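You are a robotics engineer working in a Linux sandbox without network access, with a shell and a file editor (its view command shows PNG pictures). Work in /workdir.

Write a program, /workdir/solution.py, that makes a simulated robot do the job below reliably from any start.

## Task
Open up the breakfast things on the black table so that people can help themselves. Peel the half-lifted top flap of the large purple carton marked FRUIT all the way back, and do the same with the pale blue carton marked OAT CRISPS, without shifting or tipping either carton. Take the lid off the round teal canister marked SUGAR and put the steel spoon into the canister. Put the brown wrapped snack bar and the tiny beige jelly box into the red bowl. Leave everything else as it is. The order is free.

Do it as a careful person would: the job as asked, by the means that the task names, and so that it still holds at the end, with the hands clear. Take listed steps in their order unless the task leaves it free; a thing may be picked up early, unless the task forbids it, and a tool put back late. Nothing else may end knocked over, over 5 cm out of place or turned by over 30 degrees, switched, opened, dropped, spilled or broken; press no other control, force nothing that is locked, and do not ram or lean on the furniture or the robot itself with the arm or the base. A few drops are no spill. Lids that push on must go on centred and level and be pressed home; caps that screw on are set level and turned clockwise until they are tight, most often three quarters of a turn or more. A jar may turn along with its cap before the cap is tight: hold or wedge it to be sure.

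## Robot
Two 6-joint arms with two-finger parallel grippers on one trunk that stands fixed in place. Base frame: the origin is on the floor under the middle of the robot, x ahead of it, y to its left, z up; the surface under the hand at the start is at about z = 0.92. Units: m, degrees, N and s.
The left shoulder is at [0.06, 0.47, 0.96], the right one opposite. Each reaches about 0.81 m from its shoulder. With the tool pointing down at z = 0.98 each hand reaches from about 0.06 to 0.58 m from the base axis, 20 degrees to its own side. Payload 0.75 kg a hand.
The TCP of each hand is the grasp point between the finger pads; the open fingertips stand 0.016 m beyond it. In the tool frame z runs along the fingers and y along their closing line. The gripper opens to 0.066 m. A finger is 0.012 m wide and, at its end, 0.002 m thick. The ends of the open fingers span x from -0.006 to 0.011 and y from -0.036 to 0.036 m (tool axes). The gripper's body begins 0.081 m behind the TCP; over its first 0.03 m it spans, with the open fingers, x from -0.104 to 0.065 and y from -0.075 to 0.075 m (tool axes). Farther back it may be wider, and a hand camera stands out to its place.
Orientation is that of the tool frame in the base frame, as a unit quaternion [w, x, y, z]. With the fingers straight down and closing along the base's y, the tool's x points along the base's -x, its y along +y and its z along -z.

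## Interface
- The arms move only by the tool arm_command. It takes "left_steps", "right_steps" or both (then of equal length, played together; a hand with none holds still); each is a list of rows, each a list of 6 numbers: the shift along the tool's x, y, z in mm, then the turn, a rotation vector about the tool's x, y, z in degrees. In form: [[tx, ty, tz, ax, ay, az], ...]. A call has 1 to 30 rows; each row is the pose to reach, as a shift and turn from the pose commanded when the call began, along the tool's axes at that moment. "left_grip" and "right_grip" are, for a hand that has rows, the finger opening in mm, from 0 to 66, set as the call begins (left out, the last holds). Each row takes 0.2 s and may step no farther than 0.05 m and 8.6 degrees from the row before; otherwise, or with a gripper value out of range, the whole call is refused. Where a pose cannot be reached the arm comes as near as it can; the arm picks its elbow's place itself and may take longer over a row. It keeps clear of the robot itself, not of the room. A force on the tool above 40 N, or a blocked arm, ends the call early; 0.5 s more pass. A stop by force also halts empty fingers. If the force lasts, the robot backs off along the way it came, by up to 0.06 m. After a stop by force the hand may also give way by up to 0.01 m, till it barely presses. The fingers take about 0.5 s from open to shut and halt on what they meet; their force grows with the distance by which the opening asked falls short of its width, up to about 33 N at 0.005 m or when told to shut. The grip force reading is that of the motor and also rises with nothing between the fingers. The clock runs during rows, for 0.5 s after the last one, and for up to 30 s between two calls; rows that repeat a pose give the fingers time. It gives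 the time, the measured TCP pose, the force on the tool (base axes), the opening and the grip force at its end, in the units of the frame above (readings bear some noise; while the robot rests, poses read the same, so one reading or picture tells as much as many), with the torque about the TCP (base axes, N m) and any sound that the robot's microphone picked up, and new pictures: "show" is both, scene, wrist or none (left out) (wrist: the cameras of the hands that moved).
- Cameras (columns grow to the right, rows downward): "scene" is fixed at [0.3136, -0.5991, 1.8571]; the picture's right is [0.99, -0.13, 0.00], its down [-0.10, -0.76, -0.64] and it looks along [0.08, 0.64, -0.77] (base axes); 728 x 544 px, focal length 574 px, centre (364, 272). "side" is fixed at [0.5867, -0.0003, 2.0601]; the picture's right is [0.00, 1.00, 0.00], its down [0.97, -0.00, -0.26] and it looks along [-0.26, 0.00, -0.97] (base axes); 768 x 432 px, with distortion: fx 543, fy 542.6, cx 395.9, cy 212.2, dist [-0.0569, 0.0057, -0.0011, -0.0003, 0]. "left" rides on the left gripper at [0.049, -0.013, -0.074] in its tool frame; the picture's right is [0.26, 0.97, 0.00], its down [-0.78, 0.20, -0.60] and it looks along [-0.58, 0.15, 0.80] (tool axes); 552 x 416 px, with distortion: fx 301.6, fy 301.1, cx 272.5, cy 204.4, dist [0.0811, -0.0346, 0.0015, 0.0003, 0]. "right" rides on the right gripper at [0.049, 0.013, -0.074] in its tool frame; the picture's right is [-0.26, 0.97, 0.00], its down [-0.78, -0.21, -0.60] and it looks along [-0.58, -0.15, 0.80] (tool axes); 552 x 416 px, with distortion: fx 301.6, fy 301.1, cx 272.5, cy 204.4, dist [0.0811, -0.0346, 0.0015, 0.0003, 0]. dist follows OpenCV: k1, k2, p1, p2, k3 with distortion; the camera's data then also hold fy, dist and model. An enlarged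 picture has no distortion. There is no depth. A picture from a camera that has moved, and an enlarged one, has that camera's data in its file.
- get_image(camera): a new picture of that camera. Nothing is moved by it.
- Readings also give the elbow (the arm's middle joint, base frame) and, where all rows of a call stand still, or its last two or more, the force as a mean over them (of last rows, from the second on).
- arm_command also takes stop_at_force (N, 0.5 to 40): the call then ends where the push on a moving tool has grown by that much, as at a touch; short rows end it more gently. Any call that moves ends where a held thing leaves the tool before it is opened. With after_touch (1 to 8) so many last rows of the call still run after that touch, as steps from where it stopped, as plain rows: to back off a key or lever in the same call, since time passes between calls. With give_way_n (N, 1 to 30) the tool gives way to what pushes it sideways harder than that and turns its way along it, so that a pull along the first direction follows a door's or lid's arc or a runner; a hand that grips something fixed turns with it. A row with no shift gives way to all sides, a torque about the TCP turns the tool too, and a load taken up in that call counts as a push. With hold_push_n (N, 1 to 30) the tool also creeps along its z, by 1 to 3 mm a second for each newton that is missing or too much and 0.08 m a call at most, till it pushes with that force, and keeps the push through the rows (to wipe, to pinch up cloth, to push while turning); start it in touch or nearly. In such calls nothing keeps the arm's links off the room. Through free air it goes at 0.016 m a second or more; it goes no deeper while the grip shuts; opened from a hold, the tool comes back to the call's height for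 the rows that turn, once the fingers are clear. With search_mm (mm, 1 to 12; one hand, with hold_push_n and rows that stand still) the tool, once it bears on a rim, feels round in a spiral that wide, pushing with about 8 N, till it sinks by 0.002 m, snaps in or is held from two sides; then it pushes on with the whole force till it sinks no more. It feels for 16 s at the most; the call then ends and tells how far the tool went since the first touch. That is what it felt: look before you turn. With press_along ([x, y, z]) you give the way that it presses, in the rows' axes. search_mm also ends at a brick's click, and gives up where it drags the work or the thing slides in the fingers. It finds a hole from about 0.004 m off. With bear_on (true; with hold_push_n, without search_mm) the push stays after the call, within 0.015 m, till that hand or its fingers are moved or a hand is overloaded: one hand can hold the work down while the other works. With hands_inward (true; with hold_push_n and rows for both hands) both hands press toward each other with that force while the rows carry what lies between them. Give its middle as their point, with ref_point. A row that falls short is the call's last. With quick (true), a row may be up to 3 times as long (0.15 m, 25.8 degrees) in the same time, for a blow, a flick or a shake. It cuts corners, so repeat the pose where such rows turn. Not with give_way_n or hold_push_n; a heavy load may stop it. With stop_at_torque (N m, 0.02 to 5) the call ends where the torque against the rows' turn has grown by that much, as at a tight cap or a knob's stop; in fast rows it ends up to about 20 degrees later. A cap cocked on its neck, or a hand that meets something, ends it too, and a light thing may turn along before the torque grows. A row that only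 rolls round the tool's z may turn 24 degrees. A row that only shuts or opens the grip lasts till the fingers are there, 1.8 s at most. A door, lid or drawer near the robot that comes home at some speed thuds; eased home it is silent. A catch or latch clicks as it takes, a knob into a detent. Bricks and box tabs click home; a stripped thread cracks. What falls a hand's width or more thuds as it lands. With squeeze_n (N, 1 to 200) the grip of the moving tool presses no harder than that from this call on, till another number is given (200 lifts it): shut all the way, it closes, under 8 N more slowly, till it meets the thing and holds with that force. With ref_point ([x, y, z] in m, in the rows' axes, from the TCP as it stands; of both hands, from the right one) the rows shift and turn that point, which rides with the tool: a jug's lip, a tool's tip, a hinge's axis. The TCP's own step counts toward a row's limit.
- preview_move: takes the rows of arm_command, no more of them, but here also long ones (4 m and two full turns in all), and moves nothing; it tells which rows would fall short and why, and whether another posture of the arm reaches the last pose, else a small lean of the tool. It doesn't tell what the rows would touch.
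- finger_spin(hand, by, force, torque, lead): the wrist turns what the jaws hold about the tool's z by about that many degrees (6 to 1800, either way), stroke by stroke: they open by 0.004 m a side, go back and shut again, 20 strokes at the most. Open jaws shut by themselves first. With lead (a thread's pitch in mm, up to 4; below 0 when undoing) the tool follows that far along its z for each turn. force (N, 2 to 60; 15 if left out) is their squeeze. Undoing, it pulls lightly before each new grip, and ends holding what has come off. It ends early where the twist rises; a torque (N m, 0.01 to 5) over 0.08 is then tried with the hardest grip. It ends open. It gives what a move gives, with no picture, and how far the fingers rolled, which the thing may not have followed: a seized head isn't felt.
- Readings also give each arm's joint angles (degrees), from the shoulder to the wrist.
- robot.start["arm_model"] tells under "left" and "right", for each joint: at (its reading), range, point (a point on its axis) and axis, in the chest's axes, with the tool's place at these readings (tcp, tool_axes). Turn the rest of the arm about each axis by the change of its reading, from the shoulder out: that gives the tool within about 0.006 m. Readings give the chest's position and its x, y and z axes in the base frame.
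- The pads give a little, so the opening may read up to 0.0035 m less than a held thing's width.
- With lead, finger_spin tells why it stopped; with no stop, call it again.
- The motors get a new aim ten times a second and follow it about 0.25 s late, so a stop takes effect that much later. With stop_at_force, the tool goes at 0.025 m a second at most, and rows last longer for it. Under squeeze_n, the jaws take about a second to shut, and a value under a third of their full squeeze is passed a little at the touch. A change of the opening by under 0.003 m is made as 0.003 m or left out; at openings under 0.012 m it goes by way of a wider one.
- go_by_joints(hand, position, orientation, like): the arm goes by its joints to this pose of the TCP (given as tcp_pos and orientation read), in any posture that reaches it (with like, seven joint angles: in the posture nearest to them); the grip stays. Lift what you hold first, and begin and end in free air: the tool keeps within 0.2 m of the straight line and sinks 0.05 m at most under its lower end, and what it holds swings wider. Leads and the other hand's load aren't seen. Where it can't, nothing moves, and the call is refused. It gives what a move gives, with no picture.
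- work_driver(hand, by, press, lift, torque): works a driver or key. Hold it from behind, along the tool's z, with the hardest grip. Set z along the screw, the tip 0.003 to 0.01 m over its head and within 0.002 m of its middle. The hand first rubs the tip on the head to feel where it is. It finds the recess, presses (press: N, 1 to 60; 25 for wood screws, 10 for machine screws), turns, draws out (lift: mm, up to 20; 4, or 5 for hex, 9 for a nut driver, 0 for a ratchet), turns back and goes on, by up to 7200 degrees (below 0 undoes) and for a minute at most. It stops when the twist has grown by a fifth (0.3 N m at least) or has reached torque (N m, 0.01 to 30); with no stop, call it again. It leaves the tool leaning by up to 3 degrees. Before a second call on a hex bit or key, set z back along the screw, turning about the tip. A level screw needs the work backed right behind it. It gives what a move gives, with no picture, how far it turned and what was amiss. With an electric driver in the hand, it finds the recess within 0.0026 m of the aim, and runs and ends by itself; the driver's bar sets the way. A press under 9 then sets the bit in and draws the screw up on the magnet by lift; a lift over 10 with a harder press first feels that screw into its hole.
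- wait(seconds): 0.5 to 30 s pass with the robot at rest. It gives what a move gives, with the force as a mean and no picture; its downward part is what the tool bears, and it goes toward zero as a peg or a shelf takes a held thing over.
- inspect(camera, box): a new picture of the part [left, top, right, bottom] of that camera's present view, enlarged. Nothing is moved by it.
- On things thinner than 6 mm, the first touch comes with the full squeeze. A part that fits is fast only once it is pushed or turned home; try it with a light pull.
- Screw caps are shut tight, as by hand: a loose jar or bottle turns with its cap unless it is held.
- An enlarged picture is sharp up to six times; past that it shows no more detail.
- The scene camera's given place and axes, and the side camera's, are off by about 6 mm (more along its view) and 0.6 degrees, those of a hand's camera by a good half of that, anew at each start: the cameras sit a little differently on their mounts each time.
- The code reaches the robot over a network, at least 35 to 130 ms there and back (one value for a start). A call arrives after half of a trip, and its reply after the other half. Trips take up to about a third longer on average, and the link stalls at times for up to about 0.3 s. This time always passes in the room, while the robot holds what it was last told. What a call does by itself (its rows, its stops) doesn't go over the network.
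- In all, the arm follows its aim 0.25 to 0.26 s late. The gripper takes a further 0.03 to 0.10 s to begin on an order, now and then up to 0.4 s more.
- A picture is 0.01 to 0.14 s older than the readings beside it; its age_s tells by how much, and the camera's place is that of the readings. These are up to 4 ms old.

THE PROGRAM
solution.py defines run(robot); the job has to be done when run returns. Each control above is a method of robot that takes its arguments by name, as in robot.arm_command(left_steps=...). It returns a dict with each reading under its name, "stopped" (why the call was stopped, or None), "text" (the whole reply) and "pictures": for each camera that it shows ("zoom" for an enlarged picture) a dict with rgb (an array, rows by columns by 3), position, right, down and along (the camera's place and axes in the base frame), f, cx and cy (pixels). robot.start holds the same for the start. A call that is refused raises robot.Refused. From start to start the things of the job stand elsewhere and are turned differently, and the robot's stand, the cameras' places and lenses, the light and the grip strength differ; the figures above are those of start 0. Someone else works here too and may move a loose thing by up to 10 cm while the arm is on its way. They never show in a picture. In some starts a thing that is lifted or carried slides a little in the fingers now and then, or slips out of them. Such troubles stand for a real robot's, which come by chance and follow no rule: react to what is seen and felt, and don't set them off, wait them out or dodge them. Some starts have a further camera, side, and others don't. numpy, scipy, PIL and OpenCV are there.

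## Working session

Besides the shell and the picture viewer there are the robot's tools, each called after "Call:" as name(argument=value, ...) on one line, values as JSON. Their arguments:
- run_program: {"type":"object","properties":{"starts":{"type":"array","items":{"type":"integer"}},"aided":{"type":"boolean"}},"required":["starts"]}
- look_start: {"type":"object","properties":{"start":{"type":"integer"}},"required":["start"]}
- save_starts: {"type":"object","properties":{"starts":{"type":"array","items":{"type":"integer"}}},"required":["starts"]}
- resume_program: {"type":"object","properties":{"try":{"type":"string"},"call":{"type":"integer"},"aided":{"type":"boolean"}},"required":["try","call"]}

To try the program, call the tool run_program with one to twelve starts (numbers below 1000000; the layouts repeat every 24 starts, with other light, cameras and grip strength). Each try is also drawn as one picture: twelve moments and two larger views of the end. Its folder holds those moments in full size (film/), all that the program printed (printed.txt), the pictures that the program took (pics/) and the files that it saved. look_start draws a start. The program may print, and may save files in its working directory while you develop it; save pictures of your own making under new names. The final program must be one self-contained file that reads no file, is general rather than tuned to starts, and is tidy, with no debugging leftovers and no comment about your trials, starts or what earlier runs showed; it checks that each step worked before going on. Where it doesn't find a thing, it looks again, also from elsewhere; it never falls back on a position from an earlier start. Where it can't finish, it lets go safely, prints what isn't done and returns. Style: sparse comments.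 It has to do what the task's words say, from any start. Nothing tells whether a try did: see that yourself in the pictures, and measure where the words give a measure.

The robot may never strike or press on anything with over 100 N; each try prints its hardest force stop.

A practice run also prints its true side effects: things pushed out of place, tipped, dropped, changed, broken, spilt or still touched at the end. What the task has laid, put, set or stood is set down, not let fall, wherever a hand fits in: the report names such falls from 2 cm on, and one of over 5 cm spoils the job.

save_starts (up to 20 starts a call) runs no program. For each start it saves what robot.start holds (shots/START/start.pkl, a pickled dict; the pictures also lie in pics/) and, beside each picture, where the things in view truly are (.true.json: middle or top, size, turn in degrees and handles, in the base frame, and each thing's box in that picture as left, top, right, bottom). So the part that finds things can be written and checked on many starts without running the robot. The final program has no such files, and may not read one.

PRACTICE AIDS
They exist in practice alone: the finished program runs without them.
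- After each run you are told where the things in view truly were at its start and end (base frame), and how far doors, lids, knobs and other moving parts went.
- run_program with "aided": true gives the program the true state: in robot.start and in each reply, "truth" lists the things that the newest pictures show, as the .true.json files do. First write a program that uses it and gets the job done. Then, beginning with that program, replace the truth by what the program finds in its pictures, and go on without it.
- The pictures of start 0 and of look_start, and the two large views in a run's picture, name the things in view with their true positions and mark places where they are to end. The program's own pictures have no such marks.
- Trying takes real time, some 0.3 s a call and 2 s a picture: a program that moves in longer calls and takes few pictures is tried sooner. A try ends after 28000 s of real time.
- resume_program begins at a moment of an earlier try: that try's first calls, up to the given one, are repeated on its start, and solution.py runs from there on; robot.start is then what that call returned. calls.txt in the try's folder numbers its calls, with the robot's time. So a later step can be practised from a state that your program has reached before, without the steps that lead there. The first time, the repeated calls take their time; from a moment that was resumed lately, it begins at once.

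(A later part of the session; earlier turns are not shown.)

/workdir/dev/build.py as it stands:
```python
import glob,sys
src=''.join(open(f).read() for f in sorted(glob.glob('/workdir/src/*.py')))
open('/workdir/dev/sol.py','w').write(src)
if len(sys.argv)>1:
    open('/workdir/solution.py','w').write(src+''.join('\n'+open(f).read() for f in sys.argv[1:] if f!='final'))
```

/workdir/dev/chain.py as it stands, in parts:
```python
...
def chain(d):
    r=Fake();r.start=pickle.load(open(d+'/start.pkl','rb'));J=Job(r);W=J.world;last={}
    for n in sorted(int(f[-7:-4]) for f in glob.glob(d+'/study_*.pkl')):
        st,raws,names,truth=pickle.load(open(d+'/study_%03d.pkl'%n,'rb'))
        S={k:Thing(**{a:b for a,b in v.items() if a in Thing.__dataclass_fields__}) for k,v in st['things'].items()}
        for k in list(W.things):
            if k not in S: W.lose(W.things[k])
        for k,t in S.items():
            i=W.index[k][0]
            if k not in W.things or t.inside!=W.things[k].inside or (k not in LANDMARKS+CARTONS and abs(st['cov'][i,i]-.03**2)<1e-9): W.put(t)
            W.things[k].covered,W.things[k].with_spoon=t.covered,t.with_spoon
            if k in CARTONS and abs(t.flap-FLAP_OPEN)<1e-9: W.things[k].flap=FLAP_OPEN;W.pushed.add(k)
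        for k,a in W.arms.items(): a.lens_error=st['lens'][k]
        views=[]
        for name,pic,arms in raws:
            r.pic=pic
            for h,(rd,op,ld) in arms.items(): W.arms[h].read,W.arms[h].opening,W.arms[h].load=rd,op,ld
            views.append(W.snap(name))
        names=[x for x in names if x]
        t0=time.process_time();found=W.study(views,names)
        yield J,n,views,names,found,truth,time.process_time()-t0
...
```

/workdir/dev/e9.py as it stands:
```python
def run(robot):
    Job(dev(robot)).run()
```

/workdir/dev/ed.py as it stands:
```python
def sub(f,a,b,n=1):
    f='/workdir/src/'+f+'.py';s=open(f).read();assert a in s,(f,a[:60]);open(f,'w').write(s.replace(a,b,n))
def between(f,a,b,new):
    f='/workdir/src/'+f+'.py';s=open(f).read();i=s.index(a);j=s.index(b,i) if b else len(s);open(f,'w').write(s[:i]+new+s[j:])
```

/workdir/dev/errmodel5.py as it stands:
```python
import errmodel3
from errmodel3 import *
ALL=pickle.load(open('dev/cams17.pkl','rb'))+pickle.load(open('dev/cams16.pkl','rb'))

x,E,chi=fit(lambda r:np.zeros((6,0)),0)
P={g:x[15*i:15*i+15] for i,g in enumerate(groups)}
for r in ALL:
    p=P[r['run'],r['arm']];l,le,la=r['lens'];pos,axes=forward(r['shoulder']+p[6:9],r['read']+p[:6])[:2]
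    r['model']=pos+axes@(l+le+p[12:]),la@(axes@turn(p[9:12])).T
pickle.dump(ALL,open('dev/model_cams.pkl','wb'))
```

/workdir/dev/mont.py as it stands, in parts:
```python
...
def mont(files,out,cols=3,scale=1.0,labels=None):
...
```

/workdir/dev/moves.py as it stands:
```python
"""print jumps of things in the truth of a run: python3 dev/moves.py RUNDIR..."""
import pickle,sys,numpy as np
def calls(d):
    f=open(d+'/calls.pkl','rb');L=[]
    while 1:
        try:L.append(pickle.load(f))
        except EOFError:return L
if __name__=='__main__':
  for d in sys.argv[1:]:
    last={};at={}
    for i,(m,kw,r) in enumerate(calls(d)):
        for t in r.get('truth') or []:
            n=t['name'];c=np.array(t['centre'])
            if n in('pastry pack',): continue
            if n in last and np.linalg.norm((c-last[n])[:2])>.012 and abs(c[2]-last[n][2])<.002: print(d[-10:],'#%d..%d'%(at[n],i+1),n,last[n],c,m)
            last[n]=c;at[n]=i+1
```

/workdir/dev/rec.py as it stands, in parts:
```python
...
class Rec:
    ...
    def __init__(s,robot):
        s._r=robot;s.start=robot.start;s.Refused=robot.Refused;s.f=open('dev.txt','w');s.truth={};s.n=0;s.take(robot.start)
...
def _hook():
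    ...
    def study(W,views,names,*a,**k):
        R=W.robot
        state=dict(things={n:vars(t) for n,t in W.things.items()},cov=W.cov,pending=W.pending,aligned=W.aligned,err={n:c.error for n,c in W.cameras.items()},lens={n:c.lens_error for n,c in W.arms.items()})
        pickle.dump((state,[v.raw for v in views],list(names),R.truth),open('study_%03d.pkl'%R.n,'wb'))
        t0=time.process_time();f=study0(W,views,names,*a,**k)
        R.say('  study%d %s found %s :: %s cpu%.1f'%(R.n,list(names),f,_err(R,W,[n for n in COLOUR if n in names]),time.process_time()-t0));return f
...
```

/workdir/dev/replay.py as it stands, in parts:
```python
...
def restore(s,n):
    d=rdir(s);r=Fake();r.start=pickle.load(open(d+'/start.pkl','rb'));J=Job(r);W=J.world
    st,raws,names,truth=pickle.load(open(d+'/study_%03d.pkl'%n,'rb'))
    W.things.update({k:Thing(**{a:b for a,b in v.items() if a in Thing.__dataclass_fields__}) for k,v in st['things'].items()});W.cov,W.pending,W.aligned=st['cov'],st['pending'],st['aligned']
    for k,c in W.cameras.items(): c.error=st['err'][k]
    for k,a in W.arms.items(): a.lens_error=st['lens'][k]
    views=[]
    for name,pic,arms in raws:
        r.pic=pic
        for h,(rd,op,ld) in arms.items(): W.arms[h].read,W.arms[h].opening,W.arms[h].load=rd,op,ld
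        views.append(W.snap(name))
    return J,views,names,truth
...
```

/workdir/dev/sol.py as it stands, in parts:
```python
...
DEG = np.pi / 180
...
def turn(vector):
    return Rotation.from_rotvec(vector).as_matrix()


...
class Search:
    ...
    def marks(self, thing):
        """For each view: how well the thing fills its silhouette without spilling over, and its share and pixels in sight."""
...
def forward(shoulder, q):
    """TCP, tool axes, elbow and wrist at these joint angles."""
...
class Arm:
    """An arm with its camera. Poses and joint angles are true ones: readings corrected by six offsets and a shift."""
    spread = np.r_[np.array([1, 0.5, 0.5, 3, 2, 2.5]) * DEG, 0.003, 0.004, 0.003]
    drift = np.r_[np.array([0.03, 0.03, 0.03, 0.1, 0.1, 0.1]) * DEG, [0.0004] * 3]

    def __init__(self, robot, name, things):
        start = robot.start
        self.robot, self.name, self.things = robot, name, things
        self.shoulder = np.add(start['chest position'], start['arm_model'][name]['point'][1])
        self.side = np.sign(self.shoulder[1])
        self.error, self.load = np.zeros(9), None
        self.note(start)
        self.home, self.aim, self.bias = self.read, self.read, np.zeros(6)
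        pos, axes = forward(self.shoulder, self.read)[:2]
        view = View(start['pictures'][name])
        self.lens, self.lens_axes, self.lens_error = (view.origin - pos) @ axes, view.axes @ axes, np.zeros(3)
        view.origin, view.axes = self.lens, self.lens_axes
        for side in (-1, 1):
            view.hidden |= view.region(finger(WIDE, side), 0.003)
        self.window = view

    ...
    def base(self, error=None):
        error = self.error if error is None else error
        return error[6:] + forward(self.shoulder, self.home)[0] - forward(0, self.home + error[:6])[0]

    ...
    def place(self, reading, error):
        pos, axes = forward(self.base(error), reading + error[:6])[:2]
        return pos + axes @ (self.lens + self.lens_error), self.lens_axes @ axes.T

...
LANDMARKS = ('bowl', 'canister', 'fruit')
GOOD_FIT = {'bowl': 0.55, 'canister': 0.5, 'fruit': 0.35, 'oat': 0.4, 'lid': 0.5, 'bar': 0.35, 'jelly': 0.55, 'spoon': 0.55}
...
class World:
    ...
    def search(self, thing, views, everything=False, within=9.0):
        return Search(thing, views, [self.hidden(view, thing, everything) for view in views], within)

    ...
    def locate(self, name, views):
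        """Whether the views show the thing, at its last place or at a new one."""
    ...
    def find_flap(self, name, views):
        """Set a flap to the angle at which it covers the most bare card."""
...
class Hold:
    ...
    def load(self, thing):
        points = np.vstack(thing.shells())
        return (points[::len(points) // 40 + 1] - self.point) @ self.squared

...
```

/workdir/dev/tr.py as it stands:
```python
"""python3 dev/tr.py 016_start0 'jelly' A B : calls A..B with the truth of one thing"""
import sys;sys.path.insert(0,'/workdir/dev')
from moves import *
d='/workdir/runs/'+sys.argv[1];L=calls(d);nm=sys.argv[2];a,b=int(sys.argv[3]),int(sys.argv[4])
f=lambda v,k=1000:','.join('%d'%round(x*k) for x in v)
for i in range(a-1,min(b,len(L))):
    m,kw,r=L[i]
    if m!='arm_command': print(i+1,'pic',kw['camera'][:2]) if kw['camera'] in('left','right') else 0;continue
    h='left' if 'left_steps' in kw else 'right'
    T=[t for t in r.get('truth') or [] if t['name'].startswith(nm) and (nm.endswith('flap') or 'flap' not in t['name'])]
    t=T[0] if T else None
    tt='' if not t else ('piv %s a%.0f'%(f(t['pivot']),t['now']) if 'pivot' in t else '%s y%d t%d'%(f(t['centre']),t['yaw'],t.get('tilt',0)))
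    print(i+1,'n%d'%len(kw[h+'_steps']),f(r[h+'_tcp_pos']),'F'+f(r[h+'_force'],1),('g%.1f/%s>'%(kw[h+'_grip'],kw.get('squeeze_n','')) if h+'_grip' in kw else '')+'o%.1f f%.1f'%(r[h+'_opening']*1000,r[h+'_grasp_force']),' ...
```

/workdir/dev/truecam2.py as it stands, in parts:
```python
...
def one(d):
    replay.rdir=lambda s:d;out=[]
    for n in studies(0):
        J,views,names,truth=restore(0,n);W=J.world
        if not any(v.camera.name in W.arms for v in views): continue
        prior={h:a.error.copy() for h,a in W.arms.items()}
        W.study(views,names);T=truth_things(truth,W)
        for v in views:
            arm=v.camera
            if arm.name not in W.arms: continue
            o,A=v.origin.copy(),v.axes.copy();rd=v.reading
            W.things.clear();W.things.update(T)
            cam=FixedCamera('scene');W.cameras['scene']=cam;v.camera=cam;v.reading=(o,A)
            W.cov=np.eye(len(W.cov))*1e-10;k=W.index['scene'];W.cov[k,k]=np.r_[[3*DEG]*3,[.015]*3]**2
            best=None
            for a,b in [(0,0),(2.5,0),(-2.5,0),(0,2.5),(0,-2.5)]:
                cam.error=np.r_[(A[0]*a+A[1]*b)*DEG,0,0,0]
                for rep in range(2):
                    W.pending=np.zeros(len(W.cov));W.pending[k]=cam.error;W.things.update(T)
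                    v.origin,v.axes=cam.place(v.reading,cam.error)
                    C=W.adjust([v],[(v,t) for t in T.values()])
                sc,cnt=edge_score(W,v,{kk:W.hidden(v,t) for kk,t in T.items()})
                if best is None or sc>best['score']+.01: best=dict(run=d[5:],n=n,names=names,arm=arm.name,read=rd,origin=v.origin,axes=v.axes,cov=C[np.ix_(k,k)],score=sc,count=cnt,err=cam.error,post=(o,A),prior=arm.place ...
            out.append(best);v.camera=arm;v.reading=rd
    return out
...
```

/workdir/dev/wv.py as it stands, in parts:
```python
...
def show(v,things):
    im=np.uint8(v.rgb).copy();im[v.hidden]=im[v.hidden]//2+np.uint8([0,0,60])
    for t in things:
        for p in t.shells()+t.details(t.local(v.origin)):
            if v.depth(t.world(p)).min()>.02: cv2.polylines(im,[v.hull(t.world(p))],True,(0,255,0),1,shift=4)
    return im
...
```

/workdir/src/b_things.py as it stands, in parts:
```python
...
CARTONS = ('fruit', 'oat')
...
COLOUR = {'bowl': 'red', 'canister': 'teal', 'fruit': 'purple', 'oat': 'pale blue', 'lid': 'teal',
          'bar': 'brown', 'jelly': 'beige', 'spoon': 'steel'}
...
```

```bash
cd /workdir; python3 - <<'E'
import sys;sys.path.insert(0,'/workdir/dev')
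from ed import *
between('g_world',"        found = [name for name in COLOUR if name in names and self.locate(name, views)]","        self.cov, self.pending = self.adjust","""        found = [name for name in COLOUR if name in names and self.locate(name, views)]
        for name in found:
            k = self.index[name]
            self.cov[k, k] += np.array([0.001, 0.001, 0.005, 0]) ** 2
            if name in self.pushed:
                self.cov[k, k] += np.array([0.008, 0.002, 0.02, 0]) ** 2
                self.find_flap(name, views)
                self.pushed.remove(name)
        sightings = []
        for name, thing in self.things.items():
            if name in found or name in LANDMARKS + CARTONS:
                sightings += [(view, thing) for view, (quality, share, pixels) in zip(views, self.search(thing, views).marks(thing))
                              if (share > 0.15 or pixels > 1000) and quality > (0.2 if name in found else GOOD_FIT[name])]
""")
E
python3 dev/build.py dev/rec.py dev/e9.py; export OMP_NUM_THREADS=1; python3 dev/chain.py '01[67]*' | grep -v missed
```

```text
bowl     36 mean [0.5 0.1 0.2] rms [0.8 0.5 0.9] max [2. 1. 3.] ang med 0.4 max 0.9
canister 50 mean [ 1.2 -0.2 -0.3] rms [1.8 0.9 1.3] max [5. 2. 4.] ang med 0.5 max 1.1
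fruit    36 mean [ 2.2 -1.5 -1.8] rms [3.8 2.9 2.7] max [10.  6.  6.] ang med 0.6 max 1.7
oat      32 mean [ 0.8 -0.2 -0.4] rms [1.5 0.7 0.7] max [3. 2. 2.] ang med 0.3 max 0.7
bar      22 mean [ 1.9 -0.4  0.2] rms [4.1 2.1 1.2] max [17.  9.  2.] ang med 0.3 max 0.5
jelly    52 mean [ 0.2 -0.2  1.7] rms [1.4 1.8 2.1] max [4. 4. 4.] ang med 0.3 max 0.6
spoon    61 mean [ 0.7 -0.3  0.4] rms [1.4 1.1 1.1] max [4. 3. 2.] ang med 0.4 max 1.3
tip 16/0o:-4,-2 16/0f:-5,-5 16/1o:-6,+1 16/1f:-0,-1 16/10o:-0,-1 16/10f:-2,-1 16/3o:+0,-0 16/3f:+6,+5 16/4o:-1,-0 16/4f:+0,-1 16/5o:+0,+1 17/10o:-2,-2 17/10f:-2,-1 17/3o:-3,-2 17/3f:+6,+5 17/5o:+1,+0 17/5f:+1,+8 17/6o:+9,+5 17/6f:-3,-4
tip mean [-0.27  0.17] sd [3.67 3.22]
flap 165:+1 170:-2 158:+3 170:+2 170:+2 170:+2 170:+1 163:+3 160:+1 170:+1 167:+1 130:-22 168:+1 170:+1 166:+2 161:+3 161:+3 161:+3 166:+3 159:+2 159:+2 159:+2 170:+2 148:+10 148:+9 148:+9 154:+7 111:+12 111:+14 111:+13 111:+14 170:+1 166:+5
```

```bash
cd /workdir; python3 - <<'E'
import pickle,numpy as np
R=pickle.load(open('dev/chain.out','rb'))
for r in R:
    if r['names']==['fruit'] and 'rel' in r: print(r['run'],r['n'],r['rel'].round(0),'%.1f'%r['ang'],r['pos'].round(0),np.round(r['flap']),r.get('tip'))
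E
cat > dev/v3.py <<'E'
"""chain replay overlay: v3.py COLS SCALE run:n,n"""
from chain import *
ims=[];lab=[]
for a in sys.argv[3:]:
    d,ns=a.split(':');ns=[int(x) for x in ns.split(',')]
    for J,n,views,names,found,truth,cpu in chain('runs/'+d):
        if n in ns:
            for v in (views if len(views)<4 else [v for v in views if v.camera.name=='left']):
                if len(views)>3 or v is views[0]: ims.append(show(v,list(J.things.values())));lab.append(f'{d}:{n} {found}')
        if n>=max(ns): break
mont(ims,'view/m.png',int(sys.argv[1]),float(sys.argv[2]),lab)
E
OMP_NUM_THREADS=1 python3 dev/v3.py 2 1.2 017_start5:221,229 017_start3:165,173
```

```text
016_start0 274 [-4.  2.  2.] 0.7 [ 4. -3.] [40. 40.] None
016_start0 282 [-3.  2.  1.] 0.6 [ 3. -4.] [40. 40.] (np.float64(-5.037451190421222), np.float64(-5.327390503349471))
016_start0 320 [-3.  2.  1.] 0.5 [ 3. -4.] [170. 168.] None
016_start1 164 [ 2.  0. -1.] 0.6 [ 0. -0.] [40. 39.] None
016_start1 172 [ 2. -0. -1.] 0.6 [ 1. -0.] [40. 39.] (np.float64(-0.2971121589714527), np.float64(-1.3532195021269018))
016_start1 210 [ 2. -0. -1.] 0.5 [ 0. -0.] [170. 172.] None
016_start10 211 [ 1.  0. -0.] 0.3 [2. 2.] [40. 39.] None
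016_start10 219 [ 1.  0. -1.] 0.3 [1. 2.] [40. 40.] (np.float64(-1.7029947004940693), np.float64(-1.407342672227925))
016_start10 258 [ 1. -1. -1.] 0.3 [2. 3.] [170. 172.] None
016_start3 187 [ 3. -4. -3.] 0.9 [-3. -1.] [40. 38.] None
016_start3 195 [ 4. -3. -3.] 0.5 [-2. -1.] [40. 38.] (np.float64(5.682402354736167), np.float64(5.2233866655843135))
016_start3 234 [ 3. -2. -2.] 0.4 [-1. -2.] [163. 166.] None
016_start4 148 [ 1.  1. -2.] 0.3 [ 0. -1.] [40. 39.] None
016_start4 156 [ 1.  0. -2.] 0.3 [ 0. -1.] [40. 39.] (np.float64(0.42151718737206983), np.float64(-0.6734958434891563))
016_start4 195 [ 1.  1. -1.] 0.3 [ 1. -1.] [170. 171.] None
016_start5 205 [ 2. -5. -4.] 1.1 [-2.  1.] [40. 38.] None
016_start5 213 [ 5. -4. -4.] 0.9 [-2.  1.] [40. 38.] None
016_start5 252 [-8. -5. -4.] 0.8 [12.  3.] [130. 107.] None
017_start10 177 [ 2. -0. -1.] 0.3 [2. 2.] [40. 39.] None
017_start10 185 [ 2. -0. -1.] 0.5 [1. 1.] [40. 39.] (np.float64(-1.897097790028307), np.float64(-1.0071234342488786))
017_start10 222 [ 2. -1. -1.] 0.4 [1. 3.] [170. 171.] None
017_start3 165 [ 5. -2. -3.] 0.9 [-3. -2.] [40. 38.] None
017_start3 173 [ 5. -3. -3.] 0.7 [-3. -1.] [40. 38.] (np.float64(5.941685203448155), np.float64(4.9758333404639075))
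017_start3 209 [ 4. -2. -2.] 0.6 [-1. -2.] [161. 164.] None
017_start3 212 [ 3. -2. -2.] 0.6 [-1. -2.] [161. 164.] None
017_start3 220 [ 3. -2. -2.] 0.6 [-1. -2.] [161. 164.] None
017_start3 255 [ 3. -1. -2.] 0.5 [-1. -2.] [166. 169.] None
017_start5 221 [ 0. -5. -6.] 1.7 [-3.  1.] [40. 39.] None
017_start5 229 [ 4. -6. -6.] 1.5 [-3.  1.] [40. 39.] (np.float64(0.7987060039903061), np.float64(7.542899387245687))
017_start5 266 [10. -5. -4.] 1.0 [-6.  1.] [148. 157.] None
017_start5 269 [ 7. -5. -4.] 0.7 [-2.  2.] [148. 156.] None
017_start5 277 [ 5. -5. -3.] 0.9 [-1.  2.] [148. 157.] None
017_start5 312 [ 5. -3. -3.] 1.0 [-0.  2.] [154. 161.] None
017_start6 214 [3. 2. 2.] 0.8 [1. 2.] [40. 39.] None
017_start6 222 [2. 1. 1.] 0.9 [1. 2.] [40. 39.] (np.float64(-3.3970274499007576), np.float64(-4.082530013371025))
017_start6 262 [3. 2. 0.] 1.0 [1. 2.] [166. 171.] None
```

View /workdir/view/m.png

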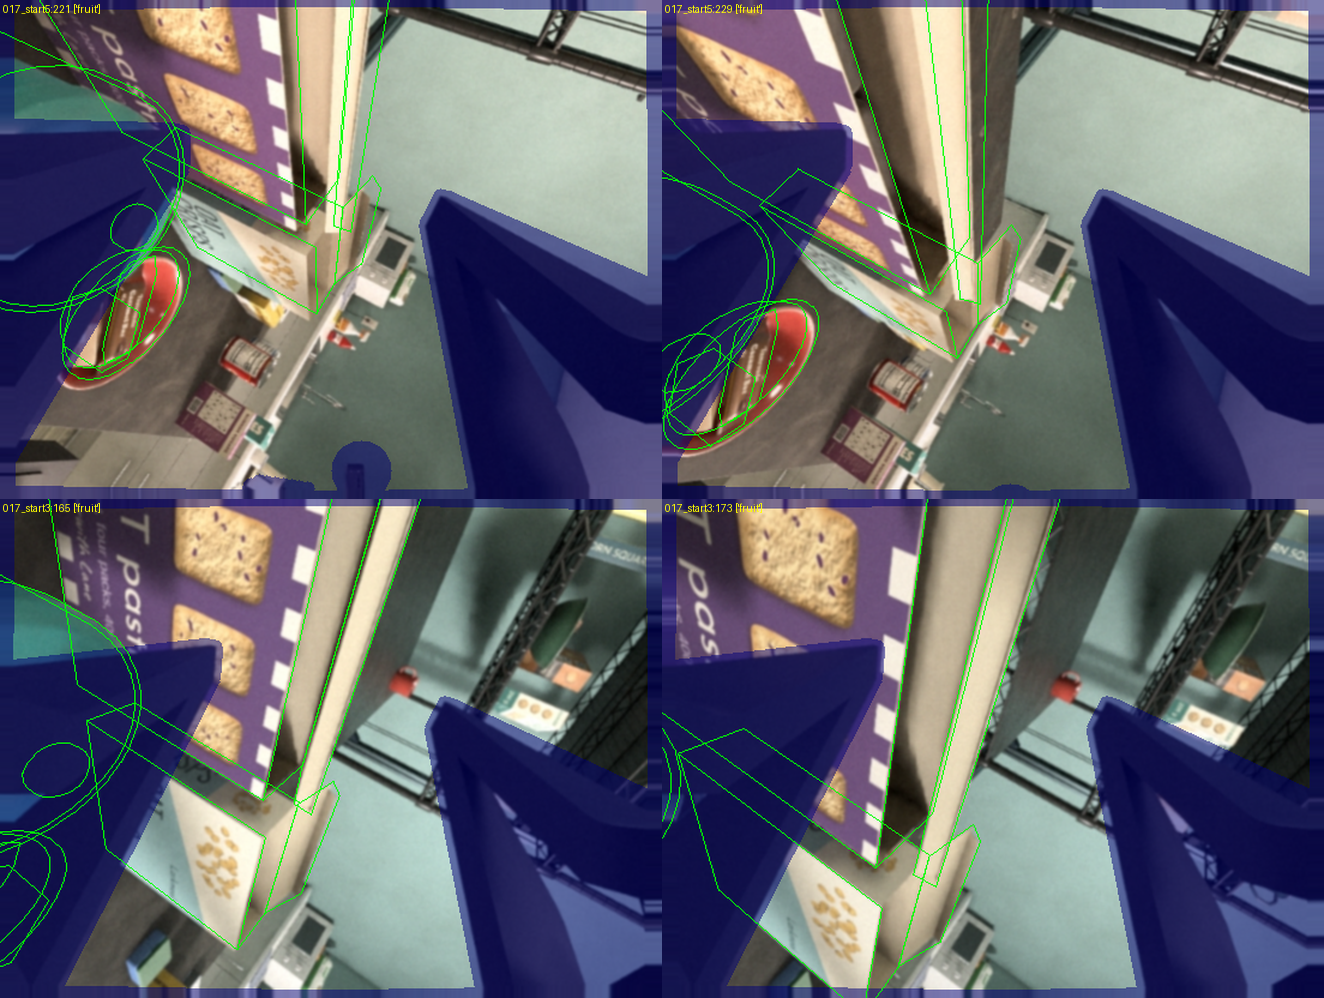

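```bash
cd /workdir; cat >> dev/errmodel5.py <<'E'
pickle.dump(P,open('dev/model_params.pkl','wb'))
E
OMP_NUM_THREADS=1 python3 dev/errmodel5.py; cat > dev/t_z.py <<'E'
from chain import *
P=pickle.load(open('dev/model_params.pkl','rb'));np.set_printoptions(precision=1)
U=np.r_[[1/DEG]*6,[1000]*3]
for d in sorted(glob.glob('runs/01[67]*')):
    if d[5:] in('016_start10','016_start3','016_start5'): continue
    J=next(chain(d))[0];W=J.world
    for h,a in W.arms.items():
        p=P[d[5:],h];t=p[:9].copy();t[6:]=forward(a.shoulder+p[6:9],a.home+p[:6])[0]-forward(a.shoulder,a.home)[0];k=W.index[h]
        print(d[5:],h[0],'true',t*U,'lensrot',p[9:12]/DEG,'lens',p[12:]*1000,a.lens_error*1000,'\n       err',(a.error[:9]-t)*U,'sd',np.sqrt(W.cov[k,k])[:9]*U)
E
OMP_NUM_THREADS=1 python3 dev/t_z.py
```

```text
269 20
median chi 2.26 p90 4.50 ang 0.29 pos 1.8 glob [] +- []
016_start0 l true [ 0.1 -0.4  0.1  0.  -0.7 -1.8 -1.6 -1.9 -1.9] lensrot [ 0.4 -0.5 -0.1] lens [1.1 0.7 0.5] [-0.2 -1.5 -1.3] 
       err [ 0.7 -0.4 -0.3 -0.1  0.4  0.6  0.1 -3.7  2. ] sd [0.2 0.1 0.2 0.1 0.1 0.1 2.7 2.6 0.4]
016_start0 r true [-1.  -0.4  0.3  3.5  1.4 -3.4 -1.1  4.8 -2.9] lensrot [ 0.3 -0.3 -0.1] lens [1.2 0.2 0.5] [ 3.6 -0.9  4.3] 
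       err [-0.3 -0.4  1.1  0.3 -0.7 -0.2  3.6 -0.4  0.3] sd [0.2 0.1 0.2 0.1 0.1 0.1 2.5 2.5 0.5]
016_start1 l true [-0.5  0.1 -0.4  2.1  0.3  2.2 -2.1  1.9 -1.4] lensrot [-0.4 -0.2  0.1] lens [-0.  -0.3 -0. ] [2.8 1.3 1.7] 
       err [-0.1 -0.8  1.3 -0.1 -0.6 -0.3  2.6 -3.4 -1.2] sd [0.2 0.1 0.2 0.  0.1 0.1 2.4 2.5 0.4]
016_start1 r true [ 0.  -0.2 -0.2 -0.5 -0.3  2.1 -2.4  1.9 -3.6] lensrot [-0.2  0.1  0.1] lens [ 0.7 -0.5  0.7] [  5.8  -1.1 -11.3] 
       err [-0.5 -0.   0.   0.1  0.  -0.5  2.5  0.5 -2.2] sd [0.2 0.1 0.2 0.1 0.1 0.1 2.7 2.6 0.5]
016_start4 l true [ 0.1 -0.5  0.1 -1.  -0.6  0.1  0.1 -2.  -0.5] lensrot [-0.1  0.2  0. ] lens [-0.4 -0.2 -0.6] [1.5 4.1 2.6] 
       err [-0.2 -0.1  0.7  0.3 -0.5 -0.1  0.8 -0.8 -2.6] sd [0.2 0.1 0.2 0.1 0.1 0.1 2.5 2.5 0.4]
016_start4 r true [-0.2 -0.6  0.2  1.1 -1.   4.4 -0.3  2.1 -2.9] lensrot [-0.3  0.1  0.2] lens [ 0.2 -1.   0.7] [ 1.5 -0.2  2.5] 
       err [-0.2  0.8 -0.4 -0.1 -0.1  0.1  1.5  1.9 -1.9] sd [0.2 0.1 0.2 0.1 0.1 0.1 2.7 2.6 0.5]
017_start10 l true [ 2.6  0.  -0.6 -6.7  2.  -0.7 -4.6 -7.9  1.7] lensrot [ 0. -0. -0.] lens [0.8 0.  0.4] [-3.2 -1.1 -1.7] 
       err [-0.8 -0.1  0.6  0.1 -0.6 -0.7  5.5  2.6 -1. ] sd [0.3 0.1 0.2 0.1 0.1 0.2 2.7 2.6 0.5]
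017_start10 r true [ 1.  -0.2  0.1 -3.6  0.7 -1.7 -0.8 -2.2 -1.8] lensrot [ 0.1 -0.2  0. ] lens [ 0.9 -0.4  1.1] [ 4.1  0.4 -5.6] 
       err [-0.1 -0.2  0.2  0.1  0.   0.1  2.7  4.6 -1.4] sd [0.2 0.1 0.2 0.  0.1 0.1 2.5 2.5 0.4]
017_start3 l true [-1.1 -0.2 -0.1  4.   1.8 -1.  -1.5  2.6 -3. ] lensrot [-0.2  0.5 -0. ] lens [ 0.1  0.  -1. ] [ 1.7 -1.1 -2.4] 
       err [-0.7  0.3  0.7  0.1 -0.6 -0.8  3.1 -0.6 -3.3] sd [0.2 0.1 0.2 0.1 0.1 0.1 2.5 2.5 0.5]
017_start3 r true [ 0.8  0.6 -0.7 -3.4  1.2 -1.6 -1.6 -4.5 -1.7] lensrot [ 0.1 -0.5  0. ] lens [ 0.4 -0.5  0.7] [-0.8  0.   0. ] 
       err [ 0.3 -1.   1.1  0.2 -0.1  0.1  1.6  4.6 -0.2] sd [0.3 0.1 0.2 0.1 0.1 0.1 2.7 2.6 0.5]
017_start5 l true [ 1.  -0.1 -0.2 -2.   1.   3.5 -4.9 -3.9 -1.5] lensrot [-0.1  0.5  0. ] lens [-0.6  0.4 -1.2] [-3.2  5.2  5.1] 
       err [-1.1  1.  -0.   0.2 -0.5 -1.   6.7  3.1 -2.9] sd [0.3 0.1 0.2 0.1 0.1 0.2 2.6 2.6 0.6]
017_start5 r true [ 0.2  0.   0.2 -1.7  3.1 -0.6 -2.3 -0.3 -2. ] lensrot [0.  0.2 0. ] lens [-1.5 -0.6 -0.6] [-1.5  1.3 -0.6] 
       err [ 0.5  0.   0.2 -0.   0.1  0.4  2.1  2.6 -1.1] sd [0.2 0.1 0.2 0.  0.1 0.1 2.7 2.6 0.4]
017_start6 l true [ 1.  -0.2 -0.1 -2.6  1.  -1.9 -3.6 -3.9 -0.3] lensrot [-0.7 -0.5  0. ] lens [ 0.9 -0.6  0.8] [0.2 5.2 1.5] 
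       err [-0.5 -1.1  1.4  0.  -0.6 -0.3  5.   0.7  1.1] sd [0.3 0.1 0.2 0.1 0.1 0.2 2.6 2.6 0.5]
017_start6 r true [ 0.3  0.  -0.5 -0.7  1.1  0.3 -2.   0.2 -0.3] lensrot [ 0.  -0.3  0.1] lens [ 0.1 -0.9  1.2] [-1.3  1.5 -2.8] 
       err [-0.2 -0.5  0.7  0.1 -0.2 -0.1  1.8  5.7 -0.9] sd [0.2 0.1 0.2 0.1 0.1 0.1 2.7 2.6 0.5]
```

```bash
cd /workdir; grep -n "lens_error" src/* dev/*.py | cut -c1-110; python3 - <<'E'
import sys;sys.path.insert(0,'/workdir/dev')
from ed import *
between('f_arm','    """An arm with its camera.','\n    def __init__(self, robot, name, things)','''    """An arm with its camera. Its error is six joint offsets, a shift of the hand, and a turn and a shift of the lens."""
    spread = np.r_[np.array([1, 0.5, 0.5, 3, 2, 2.5]) * DEG, 0.003, 0.004, 0.003, [0.35 * DEG] * 3, [0.0008] * 3]
    drift = np.r_[np.array([0.05, 0.05, 0.07, 0.1, 0.1, 0.1]) * DEG, [0.0004] * 3, np.zeros(6)]
''')
sub('f_arm',"np.zeros(9), None","np.zeros(15), None")
sub('f_arm',"return error[6:] + forward","return error[6:9] + forward")
sub('f_arm',"return pos + axes @ (self.lens + self.lens_error), self.lens_axes @ axes.T","return pos + axes @ (self.lens + self.lens_error + error[12:]), self.lens_axes @ (axes @ turn(error[9:12])).T")
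E
python3 dev/build.py dev/rec.py dev/e9.py; export OMP_NUM_THREADS=1; python3 dev/chain.py '01[67]*' | grep -v missed
```

```text
src/f_arm.py:40:        self.lens, self.lens_axes, self.lens_error = (view.origin - pos) @ axes, view.axes @ a
src/f_arm.py:69:        return pos + axes @ (self.lens + self.lens_error), self.lens_axes @ axes.T
src/f_arm.py:83:            shifts = self.lens_error + step * np.array(list(product(range(-7, 8), repeat=3)))
src/f_arm.py:86:            self.lens_error = shifts[np.sqrt(slope).mean(1).argmax()]
dev/chain.py:20:        for k,a in W.arms.items(): a.lens_error=st['lens'][k]
dev/rec.py:35:        state=dict(things={n:vars(t) for n,t in W.things.items()},cov=W.cov,pending=W.pending,al
dev/replay.py:12:    for k,a in W.arms.items(): a.lens_error=st['lens'][k]
dev/sol.py:570:        self.lens, self.lens_axes, self.lens_error = (view.origin - pos) @ axes, view.axes @ ax
dev/sol.py:599:        return pos + axes @ (self.lens + self.lens_error), self.lens_axes @ axes.T
dev/sol.py:613:            shifts = self.lens_error + step * np.array(list(product(range(-7, 8), repeat=3)))
dev/sol.py:616:            self.lens_error = shifts[np.sqrt(slope).mean(1).argmax()]
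dev/t_world.py:15:        print(' lens',(a.lens_error-(m[:3]+tip-turn(m[3:])@tip+0*a.lens))*1000,end='')
dev/t_z.py:9:        print(d[5:],h[0],'true',t*U,'lensrot',p[9:12]/DEG,'lens',p[12:]*1000,a.lens_error*1000,'\
dev/truecam2.py:47:                if best is None or sc>best['score']+.01: best=dict(run=d[5:],n=n,names=namemultiprocessing.pool.RemoteTraceback: 
"""
Traceback (most recent call last):
  File "/workdir/dev/chain.py", line 43, in one
    for J,n,views,names,found,truth,cpu in chain(d):
                                           ~~~~~^^^
  File "/workdir/dev/chain.py", line 17, in chain
    if k not in W.things or t.inside!=W.things[k].inside or (k not in LANDMARKS+CARTONS and abs(st['cov'][i,i]-.03**2)<1e-9): W.put(t)
                                                                                                ~~~~~~~~~^^^^^
IndexError: index 62 is out of bounds for axis 0 with size 62
"""

The above exception was the direct cause of the following exception:

Traceback (most recent call last):
  File "/workdir/dev/chain.py", line 57, in <module>
    R=sum(Pool(2).map(one,sorted(glob.glob('runs/%s_start*'%sys.argv[1])),1),[]);pickle.dump(R,open('dev/chain.out','wb'))
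          ~~~~~~~~~~~^^^^^^^^^^^^^^^^^^^^^^^^^^^^^^^^^^^^^^^^^^^^^^^^^^^^^^^
IndexError: index 62 is out of bounds for axis 0 with size 62
```

```bash
cd /workdir; python3 - <<'E'
import sys;sys.path.insert(0,'/workdir/dev')
from ed import *
sub('f_arm',"return pos + axes @ (self.lens + self.lens_error + error[12:]), self.lens_axes @ (axes @ turn(error[9:12])).T","axes = axes @ turn(error[9:12])\n        return pos + axes @ (self.lens + error[12:]), self.lens_axes @ axes.T")
sub('f_arm',"self.lens, self.lens_axes, self.lens_error = (view.origin - pos) @ axes, view.axes @ axes, np.zeros(3)","self.lens, self.lens_axes = (view.origin - pos) @ axes, view.axes @ axes")
sub('f_arm',"shifts = self.lens_error + step","shifts = self.error[12:] + step")
sub('f_arm',"self.lens_error = shifts[","self.error[12:] = shifts[")
s=open('dev/chain.py').read()
s=s.replace("            i=W.index[k][0]\n","            i=W.index[k][0]-len(W.cov)+len(st['cov'])\n")
s=s.replace("        for k,a in W.arms.items(): a.lens_error=st['lens'][k]\n","        for k,a in W.arms.items():\n            if not W.aligned: a.error[12:]=st['lens'][k]\n")
open('dev/chain.py','w').write(s)
s=open('dev/rec.py').read()
s=s.replace("lens={n:c.lens_error for","lens={n:c.error[12:] for")
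open('dev/rec.py','w').write(s)
s=open('dev/replay.py').read()
s=s.replace("W.cov,W.pending,W.aligned=st['cov'],st['pending'],st['aligned']","W.aligned=st['aligned']\n    keep=np.arange(len(W.cov)) if len(W.cov)==len(st['cov']) else np.r_[0:9,15:24,30:len(W.cov)]\n    W.cov[np.ix_(keep,keep)],W.pending[keep]=st['cov'],st['pending']")
s=s.replace("c.error=st['err'][k]","c.error[:len(st['err'][k])]=st['err'][k]").replace("a.lens_error=st['lens'][k]","a.error[12:]=st['lens'][k]")
open('dev/replay.py','w').write(s)
s=open('dev/truecam2.py').read().replace("arm.lens_error","arm.error[12:].copy()");open('dev/truecam2.py','w').write(s)
s=open('dev/t_z.py').read().replace("a.lens_error","a.error[12:]");open('dev/t_z.py','w').write(s)
E
python3 dev/build.py dev/rec.py dev/e9.py; export OMP_NUM_THREADS=1; python3 dev/chain.py '01[67]*' | grep -v missed; python3 dev/t_z.py | grep err
```

```text
bowl     36 mean [0.4 0.  0.1] rms [0.5 0.3 0.5] max [1. 1. 1.] ang med 0.3 max 0.8
canister 50 mean [ 0.8 -0.1 -0.2] rms [1.1 0.7 0.6] max [3. 2. 2.] ang med 0.4 max 0.5
fruit    36 mean [ 2.  -0.7 -1. ] rms [3.2 1.5 1.2] max [15.  6.  2.] ang med 0.3 max 0.6
oat      32 mean [ 0.6  0.  -0.3] rms [1.2 0.7 0.6] max [3. 2. 1.] ang med 0.3 max 0.5
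bar      22 mean [ 2.  -0.3 -0.1] rms [4.2 2.2 0.8] max [18.  9.  2.] ang med 0.2 max 0.4
jelly    52 mean [-0.1 -0.2  1.5] rms [1.5 1.8 1.9] max [5. 4. 4.] ang med 0.2 max 0.6
spoon    61 mean [0.7 0.1 0. ] rms [1.2 1.  0.8] max [4. 2. 2.] ang med 0.2 max 0.5
tip 16/0o:-4,-3 16/0f:-1,-1 16/1o:-7,-0 16/1f:-1,-1 16/10o:-1,-1 16/10f:-2,-1 16/3o:+0,-0 16/3f:+1,-0 16/4o:-2,-0 16/4f:-1,-1 16/5o:-0,+1 17/10o:-3,-2 17/10f:-3,-1 17/3o:-3,-1 17/3f:+1,+1 17/5o:-0,+0 17/5f:-2,+3 17/6o:+9,+5 17/6f:-2,-1
tip mean [-1.07 -0.22] sd [2.99 1.75]
flap 165:+1 170:+1 158:+3 170:+1 170:+1 170:+2 170:+2 163:+1 160:+1 170:+0 167:+1 130:+7 168:+1 170:+1 166:+2 161:+1 161:+1 161:+1 166:+1 159:+1 159:+1 159:+1 170:+1 148:+6 148:+6 148:+6 154:+5 111:+13 111:+14 111:+13 111:+14 170:+2 166:+4
       err [ 0.4  0.1 -0.   0.  -0.1  0.1  1.1 -2.3 -0.6] sd [0.3 0.2 0.2 0.1 0.1 0.4 2.7 2.6 0.8]
       err [-0.3  0.1  0.4  0.2 -0.5 -0.3  2.4 -2.2  0.4] sd [0.3 0.2 0.2 0.1 0.1 0.4 2.6 2.6 0.8]
       err [ 0.1 -0.2  0.4 -0.1 -0.2 -0.1  2.1 -3.1 -1.4] sd [0.3 0.2 0.2 0.1 0.1 0.4 2.5 2.6 0.8]
       err [-0.4 -0.2  0.3  0.1 -0.1 -0.5  2.7  0.  -0.9] sd [0.3 0.2 0.3 0.1 0.1 0.4 2.7 2.6 0.9]
       err [-0.1 -0.1  0.5  0.2 -0.5  0.1  0.5 -0.5 -2.3] sd [0.3 0.2 0.2 0.1 0.1 0.4 2.5 2.6 0.8]
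       err [-0.3  0.5 -0.  -0.1 -0.2  0.   1.6  1.7 -0.7] sd [0.3 0.2 0.3 0.1 0.1 0.4 2.7 2.6 0.9]
       err [-0.8  0.1  0.5  0.2 -0.6 -0.7  5.7  2.5 -1.1] sd [0.3 0.2 0.3 0.1 0.2 0.4 2.7 2.6 0.8]
       err [-0.3  0.1 -0.3  0.   0.2 -0.2  2.2  4.4 -1.3] sd [0.3 0.2 0.3 0.1 0.1 0.4 2.6 2.6 0.8]
       err [-0.  -0.   0.4 -0.  -0.3  0.   1.6 -1.5 -0.1] sd [0.3 0.2 0.3 0.1 0.1 0.4 2.5 2.6 0.8]
       err [-0.  -0.4  0.4  0.2 -0.1  0.2  2.   5.2 -2.8] sd [0.3 0.2 0.3 0.1 0.1 0.4 2.7 2.6 0.9]
       err [-0.4  0.3  0.1 -0.1 -0.2 -0.4  6.2  1.9 -0.6] sd [0.3 0.2 0.3 0.1 0.1 0.4 2.6 2.6 0.9]
       err [ 0.1  0.  -0.1  0.   0.3  0.   1.9  3.8 -0.5] sd [0.3 0.2 0.3 0.1 0.2 0.4 2.7 2.6 0.8]
       err [-0.2  0.   0.2  0.2 -0.3  0.1  4.5  1.9 -1.8] sd [0.3 0.2 0.3 0.1 0.2 0.4 2.6 2.6 0.9]
       err [-0.4 -0.3  0.3  0.1 -0.1 -0.2  1.8  4.7 -1.8] sd [0.3 0.2 0.3 0.1 0.2 0.4 2.7 2.6 0.9]
```

```bash
cd /workdir; grep "study" runs/017_start6/dev.txt | grep -o "study[0-9]* \|oat -\?[0-9][^|]*" | tr '\n' ' '; python3 dev/tr.py 017_start6 'oat cereal box flap' 136 150; sed -i "s/if len(views)>3 or v is views\[0\]: ims/ims/" dev/v3.py; OMP_NUM_THREADS=1 python3 dev/v3.py 2 1 017_start6:160,163,166
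```

```text
study15  oat 1,3/-0 fl40(40) piv[0.624, -0.138, 1.118]  study17  oat 1,3/-0 fl40(40) piv[0.624, -0.138, 1.118]  study20  study27  study43  study49  study62  study64  oat 1,3/-0 fl40(40) piv[0.624, -0.138, 1.118]  study67  study73  study94  study100  study113  study115  oat 1,4/-0 fl40(40) piv[0.624, -0.138, 1.118]  study118  oat 1,3/-0 fl40(40) piv[0.624, -0.138, 1.118] cpu0.2 study126  oat 0,3/-0 fl40(40) piv[0.624, -0.138, 1.118] cpu0.2 study160  oat -40,30/-0 fl120(111) piv[0.665, -0.165, 1.117] cpu0.2 study163  oat -6,42/3 fl120(111) piv[0.656, -0.166, 1.118] cpu0.2 study166  oat -2,41/3 fl120(111) piv[0.65, -0.167, 1.118] cpu0.2 study174  oat -4,41/4 fl120(111) piv[0.651, -0.167, 1.118] cpu0.2 study206  oat -3,39/4 fl169(170) piv[0.651, -0.167, 1.118] cpu0.2 study210  oat -4,40/5 fl169(170) piv[0.651, -0.167, 1.118]  study214  study222  study262  study264  oat -5,41/5 fl169(170) piv[0.651, -0.167, 1.118]  study267  study273  study306  study308  oat -5,41/6 fl169(170) piv[0.651, -0.167, 1.118]  study312  study315  study321  study339  study354  study367  136 n3 598,-193,1175 F-14,-10,-8 o65.8 f0.5 | piv 625,-138,1118 a49 
137 n3 602,-193,1180 F-15,-9,-9 o65.8 f0.6 | piv 625,-138,1118 a56 
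138 n3 604,-192,1184 F-16,-10,-10 o65.8 f0.3 | piv 624,-138,1118 a63 
139 n3 607,-194,1188 F-16,-8,-8 o65.8 f0.4 | piv 624,-138,1118 a69 
140 n3 612,-192,1189 F-16,-10,-10 o65.8 f0.1 | piv 625,-138,1118 a75 
141 n3 618,-192,1190 F-17,-11,-10 o65.8 f0.2 | piv 629,-138,1118 a76 
142 n3 622,-193,1190 F-17,-11,-10 o65.8 f0.0 | piv 633,-138,1118 a76 
143 n3 628,-192,1191 F-18,-11,-10 o65.8 f0.2 | piv 638,-138,1118 a76 
144 n3 632,-193,1190 F-18,-12,-11 o65.8 f0.2 | piv 640,-138,1117 a76 
145 n3 637,-193,1191 F-19,-12,-11 o65.8 f0.0 | piv 645,-138,1117 a76 
146 n3 642,-193,1191 F-20,-12,-12 o65.8 f0.1 | piv 648,-138,1117 a77 
147 n3 646,-194,1187 F-18,-11,-10 o65.8 f0.1 | piv 651,-138,1116 a77 
148 n3 651,-191,1186 F-21,-12,-12 o65.8 f0.0 | piv 656,-138,1116 a77 
149 n3 654,-194,1179 F-13,-6,-6 o65.8 f0.0 | piv 658,-138,1115 a77 
150 n4 658,-194,1177 F-20,-10,-8 o65.8 f0.1 | piv 662,-138,1114 a77 
```

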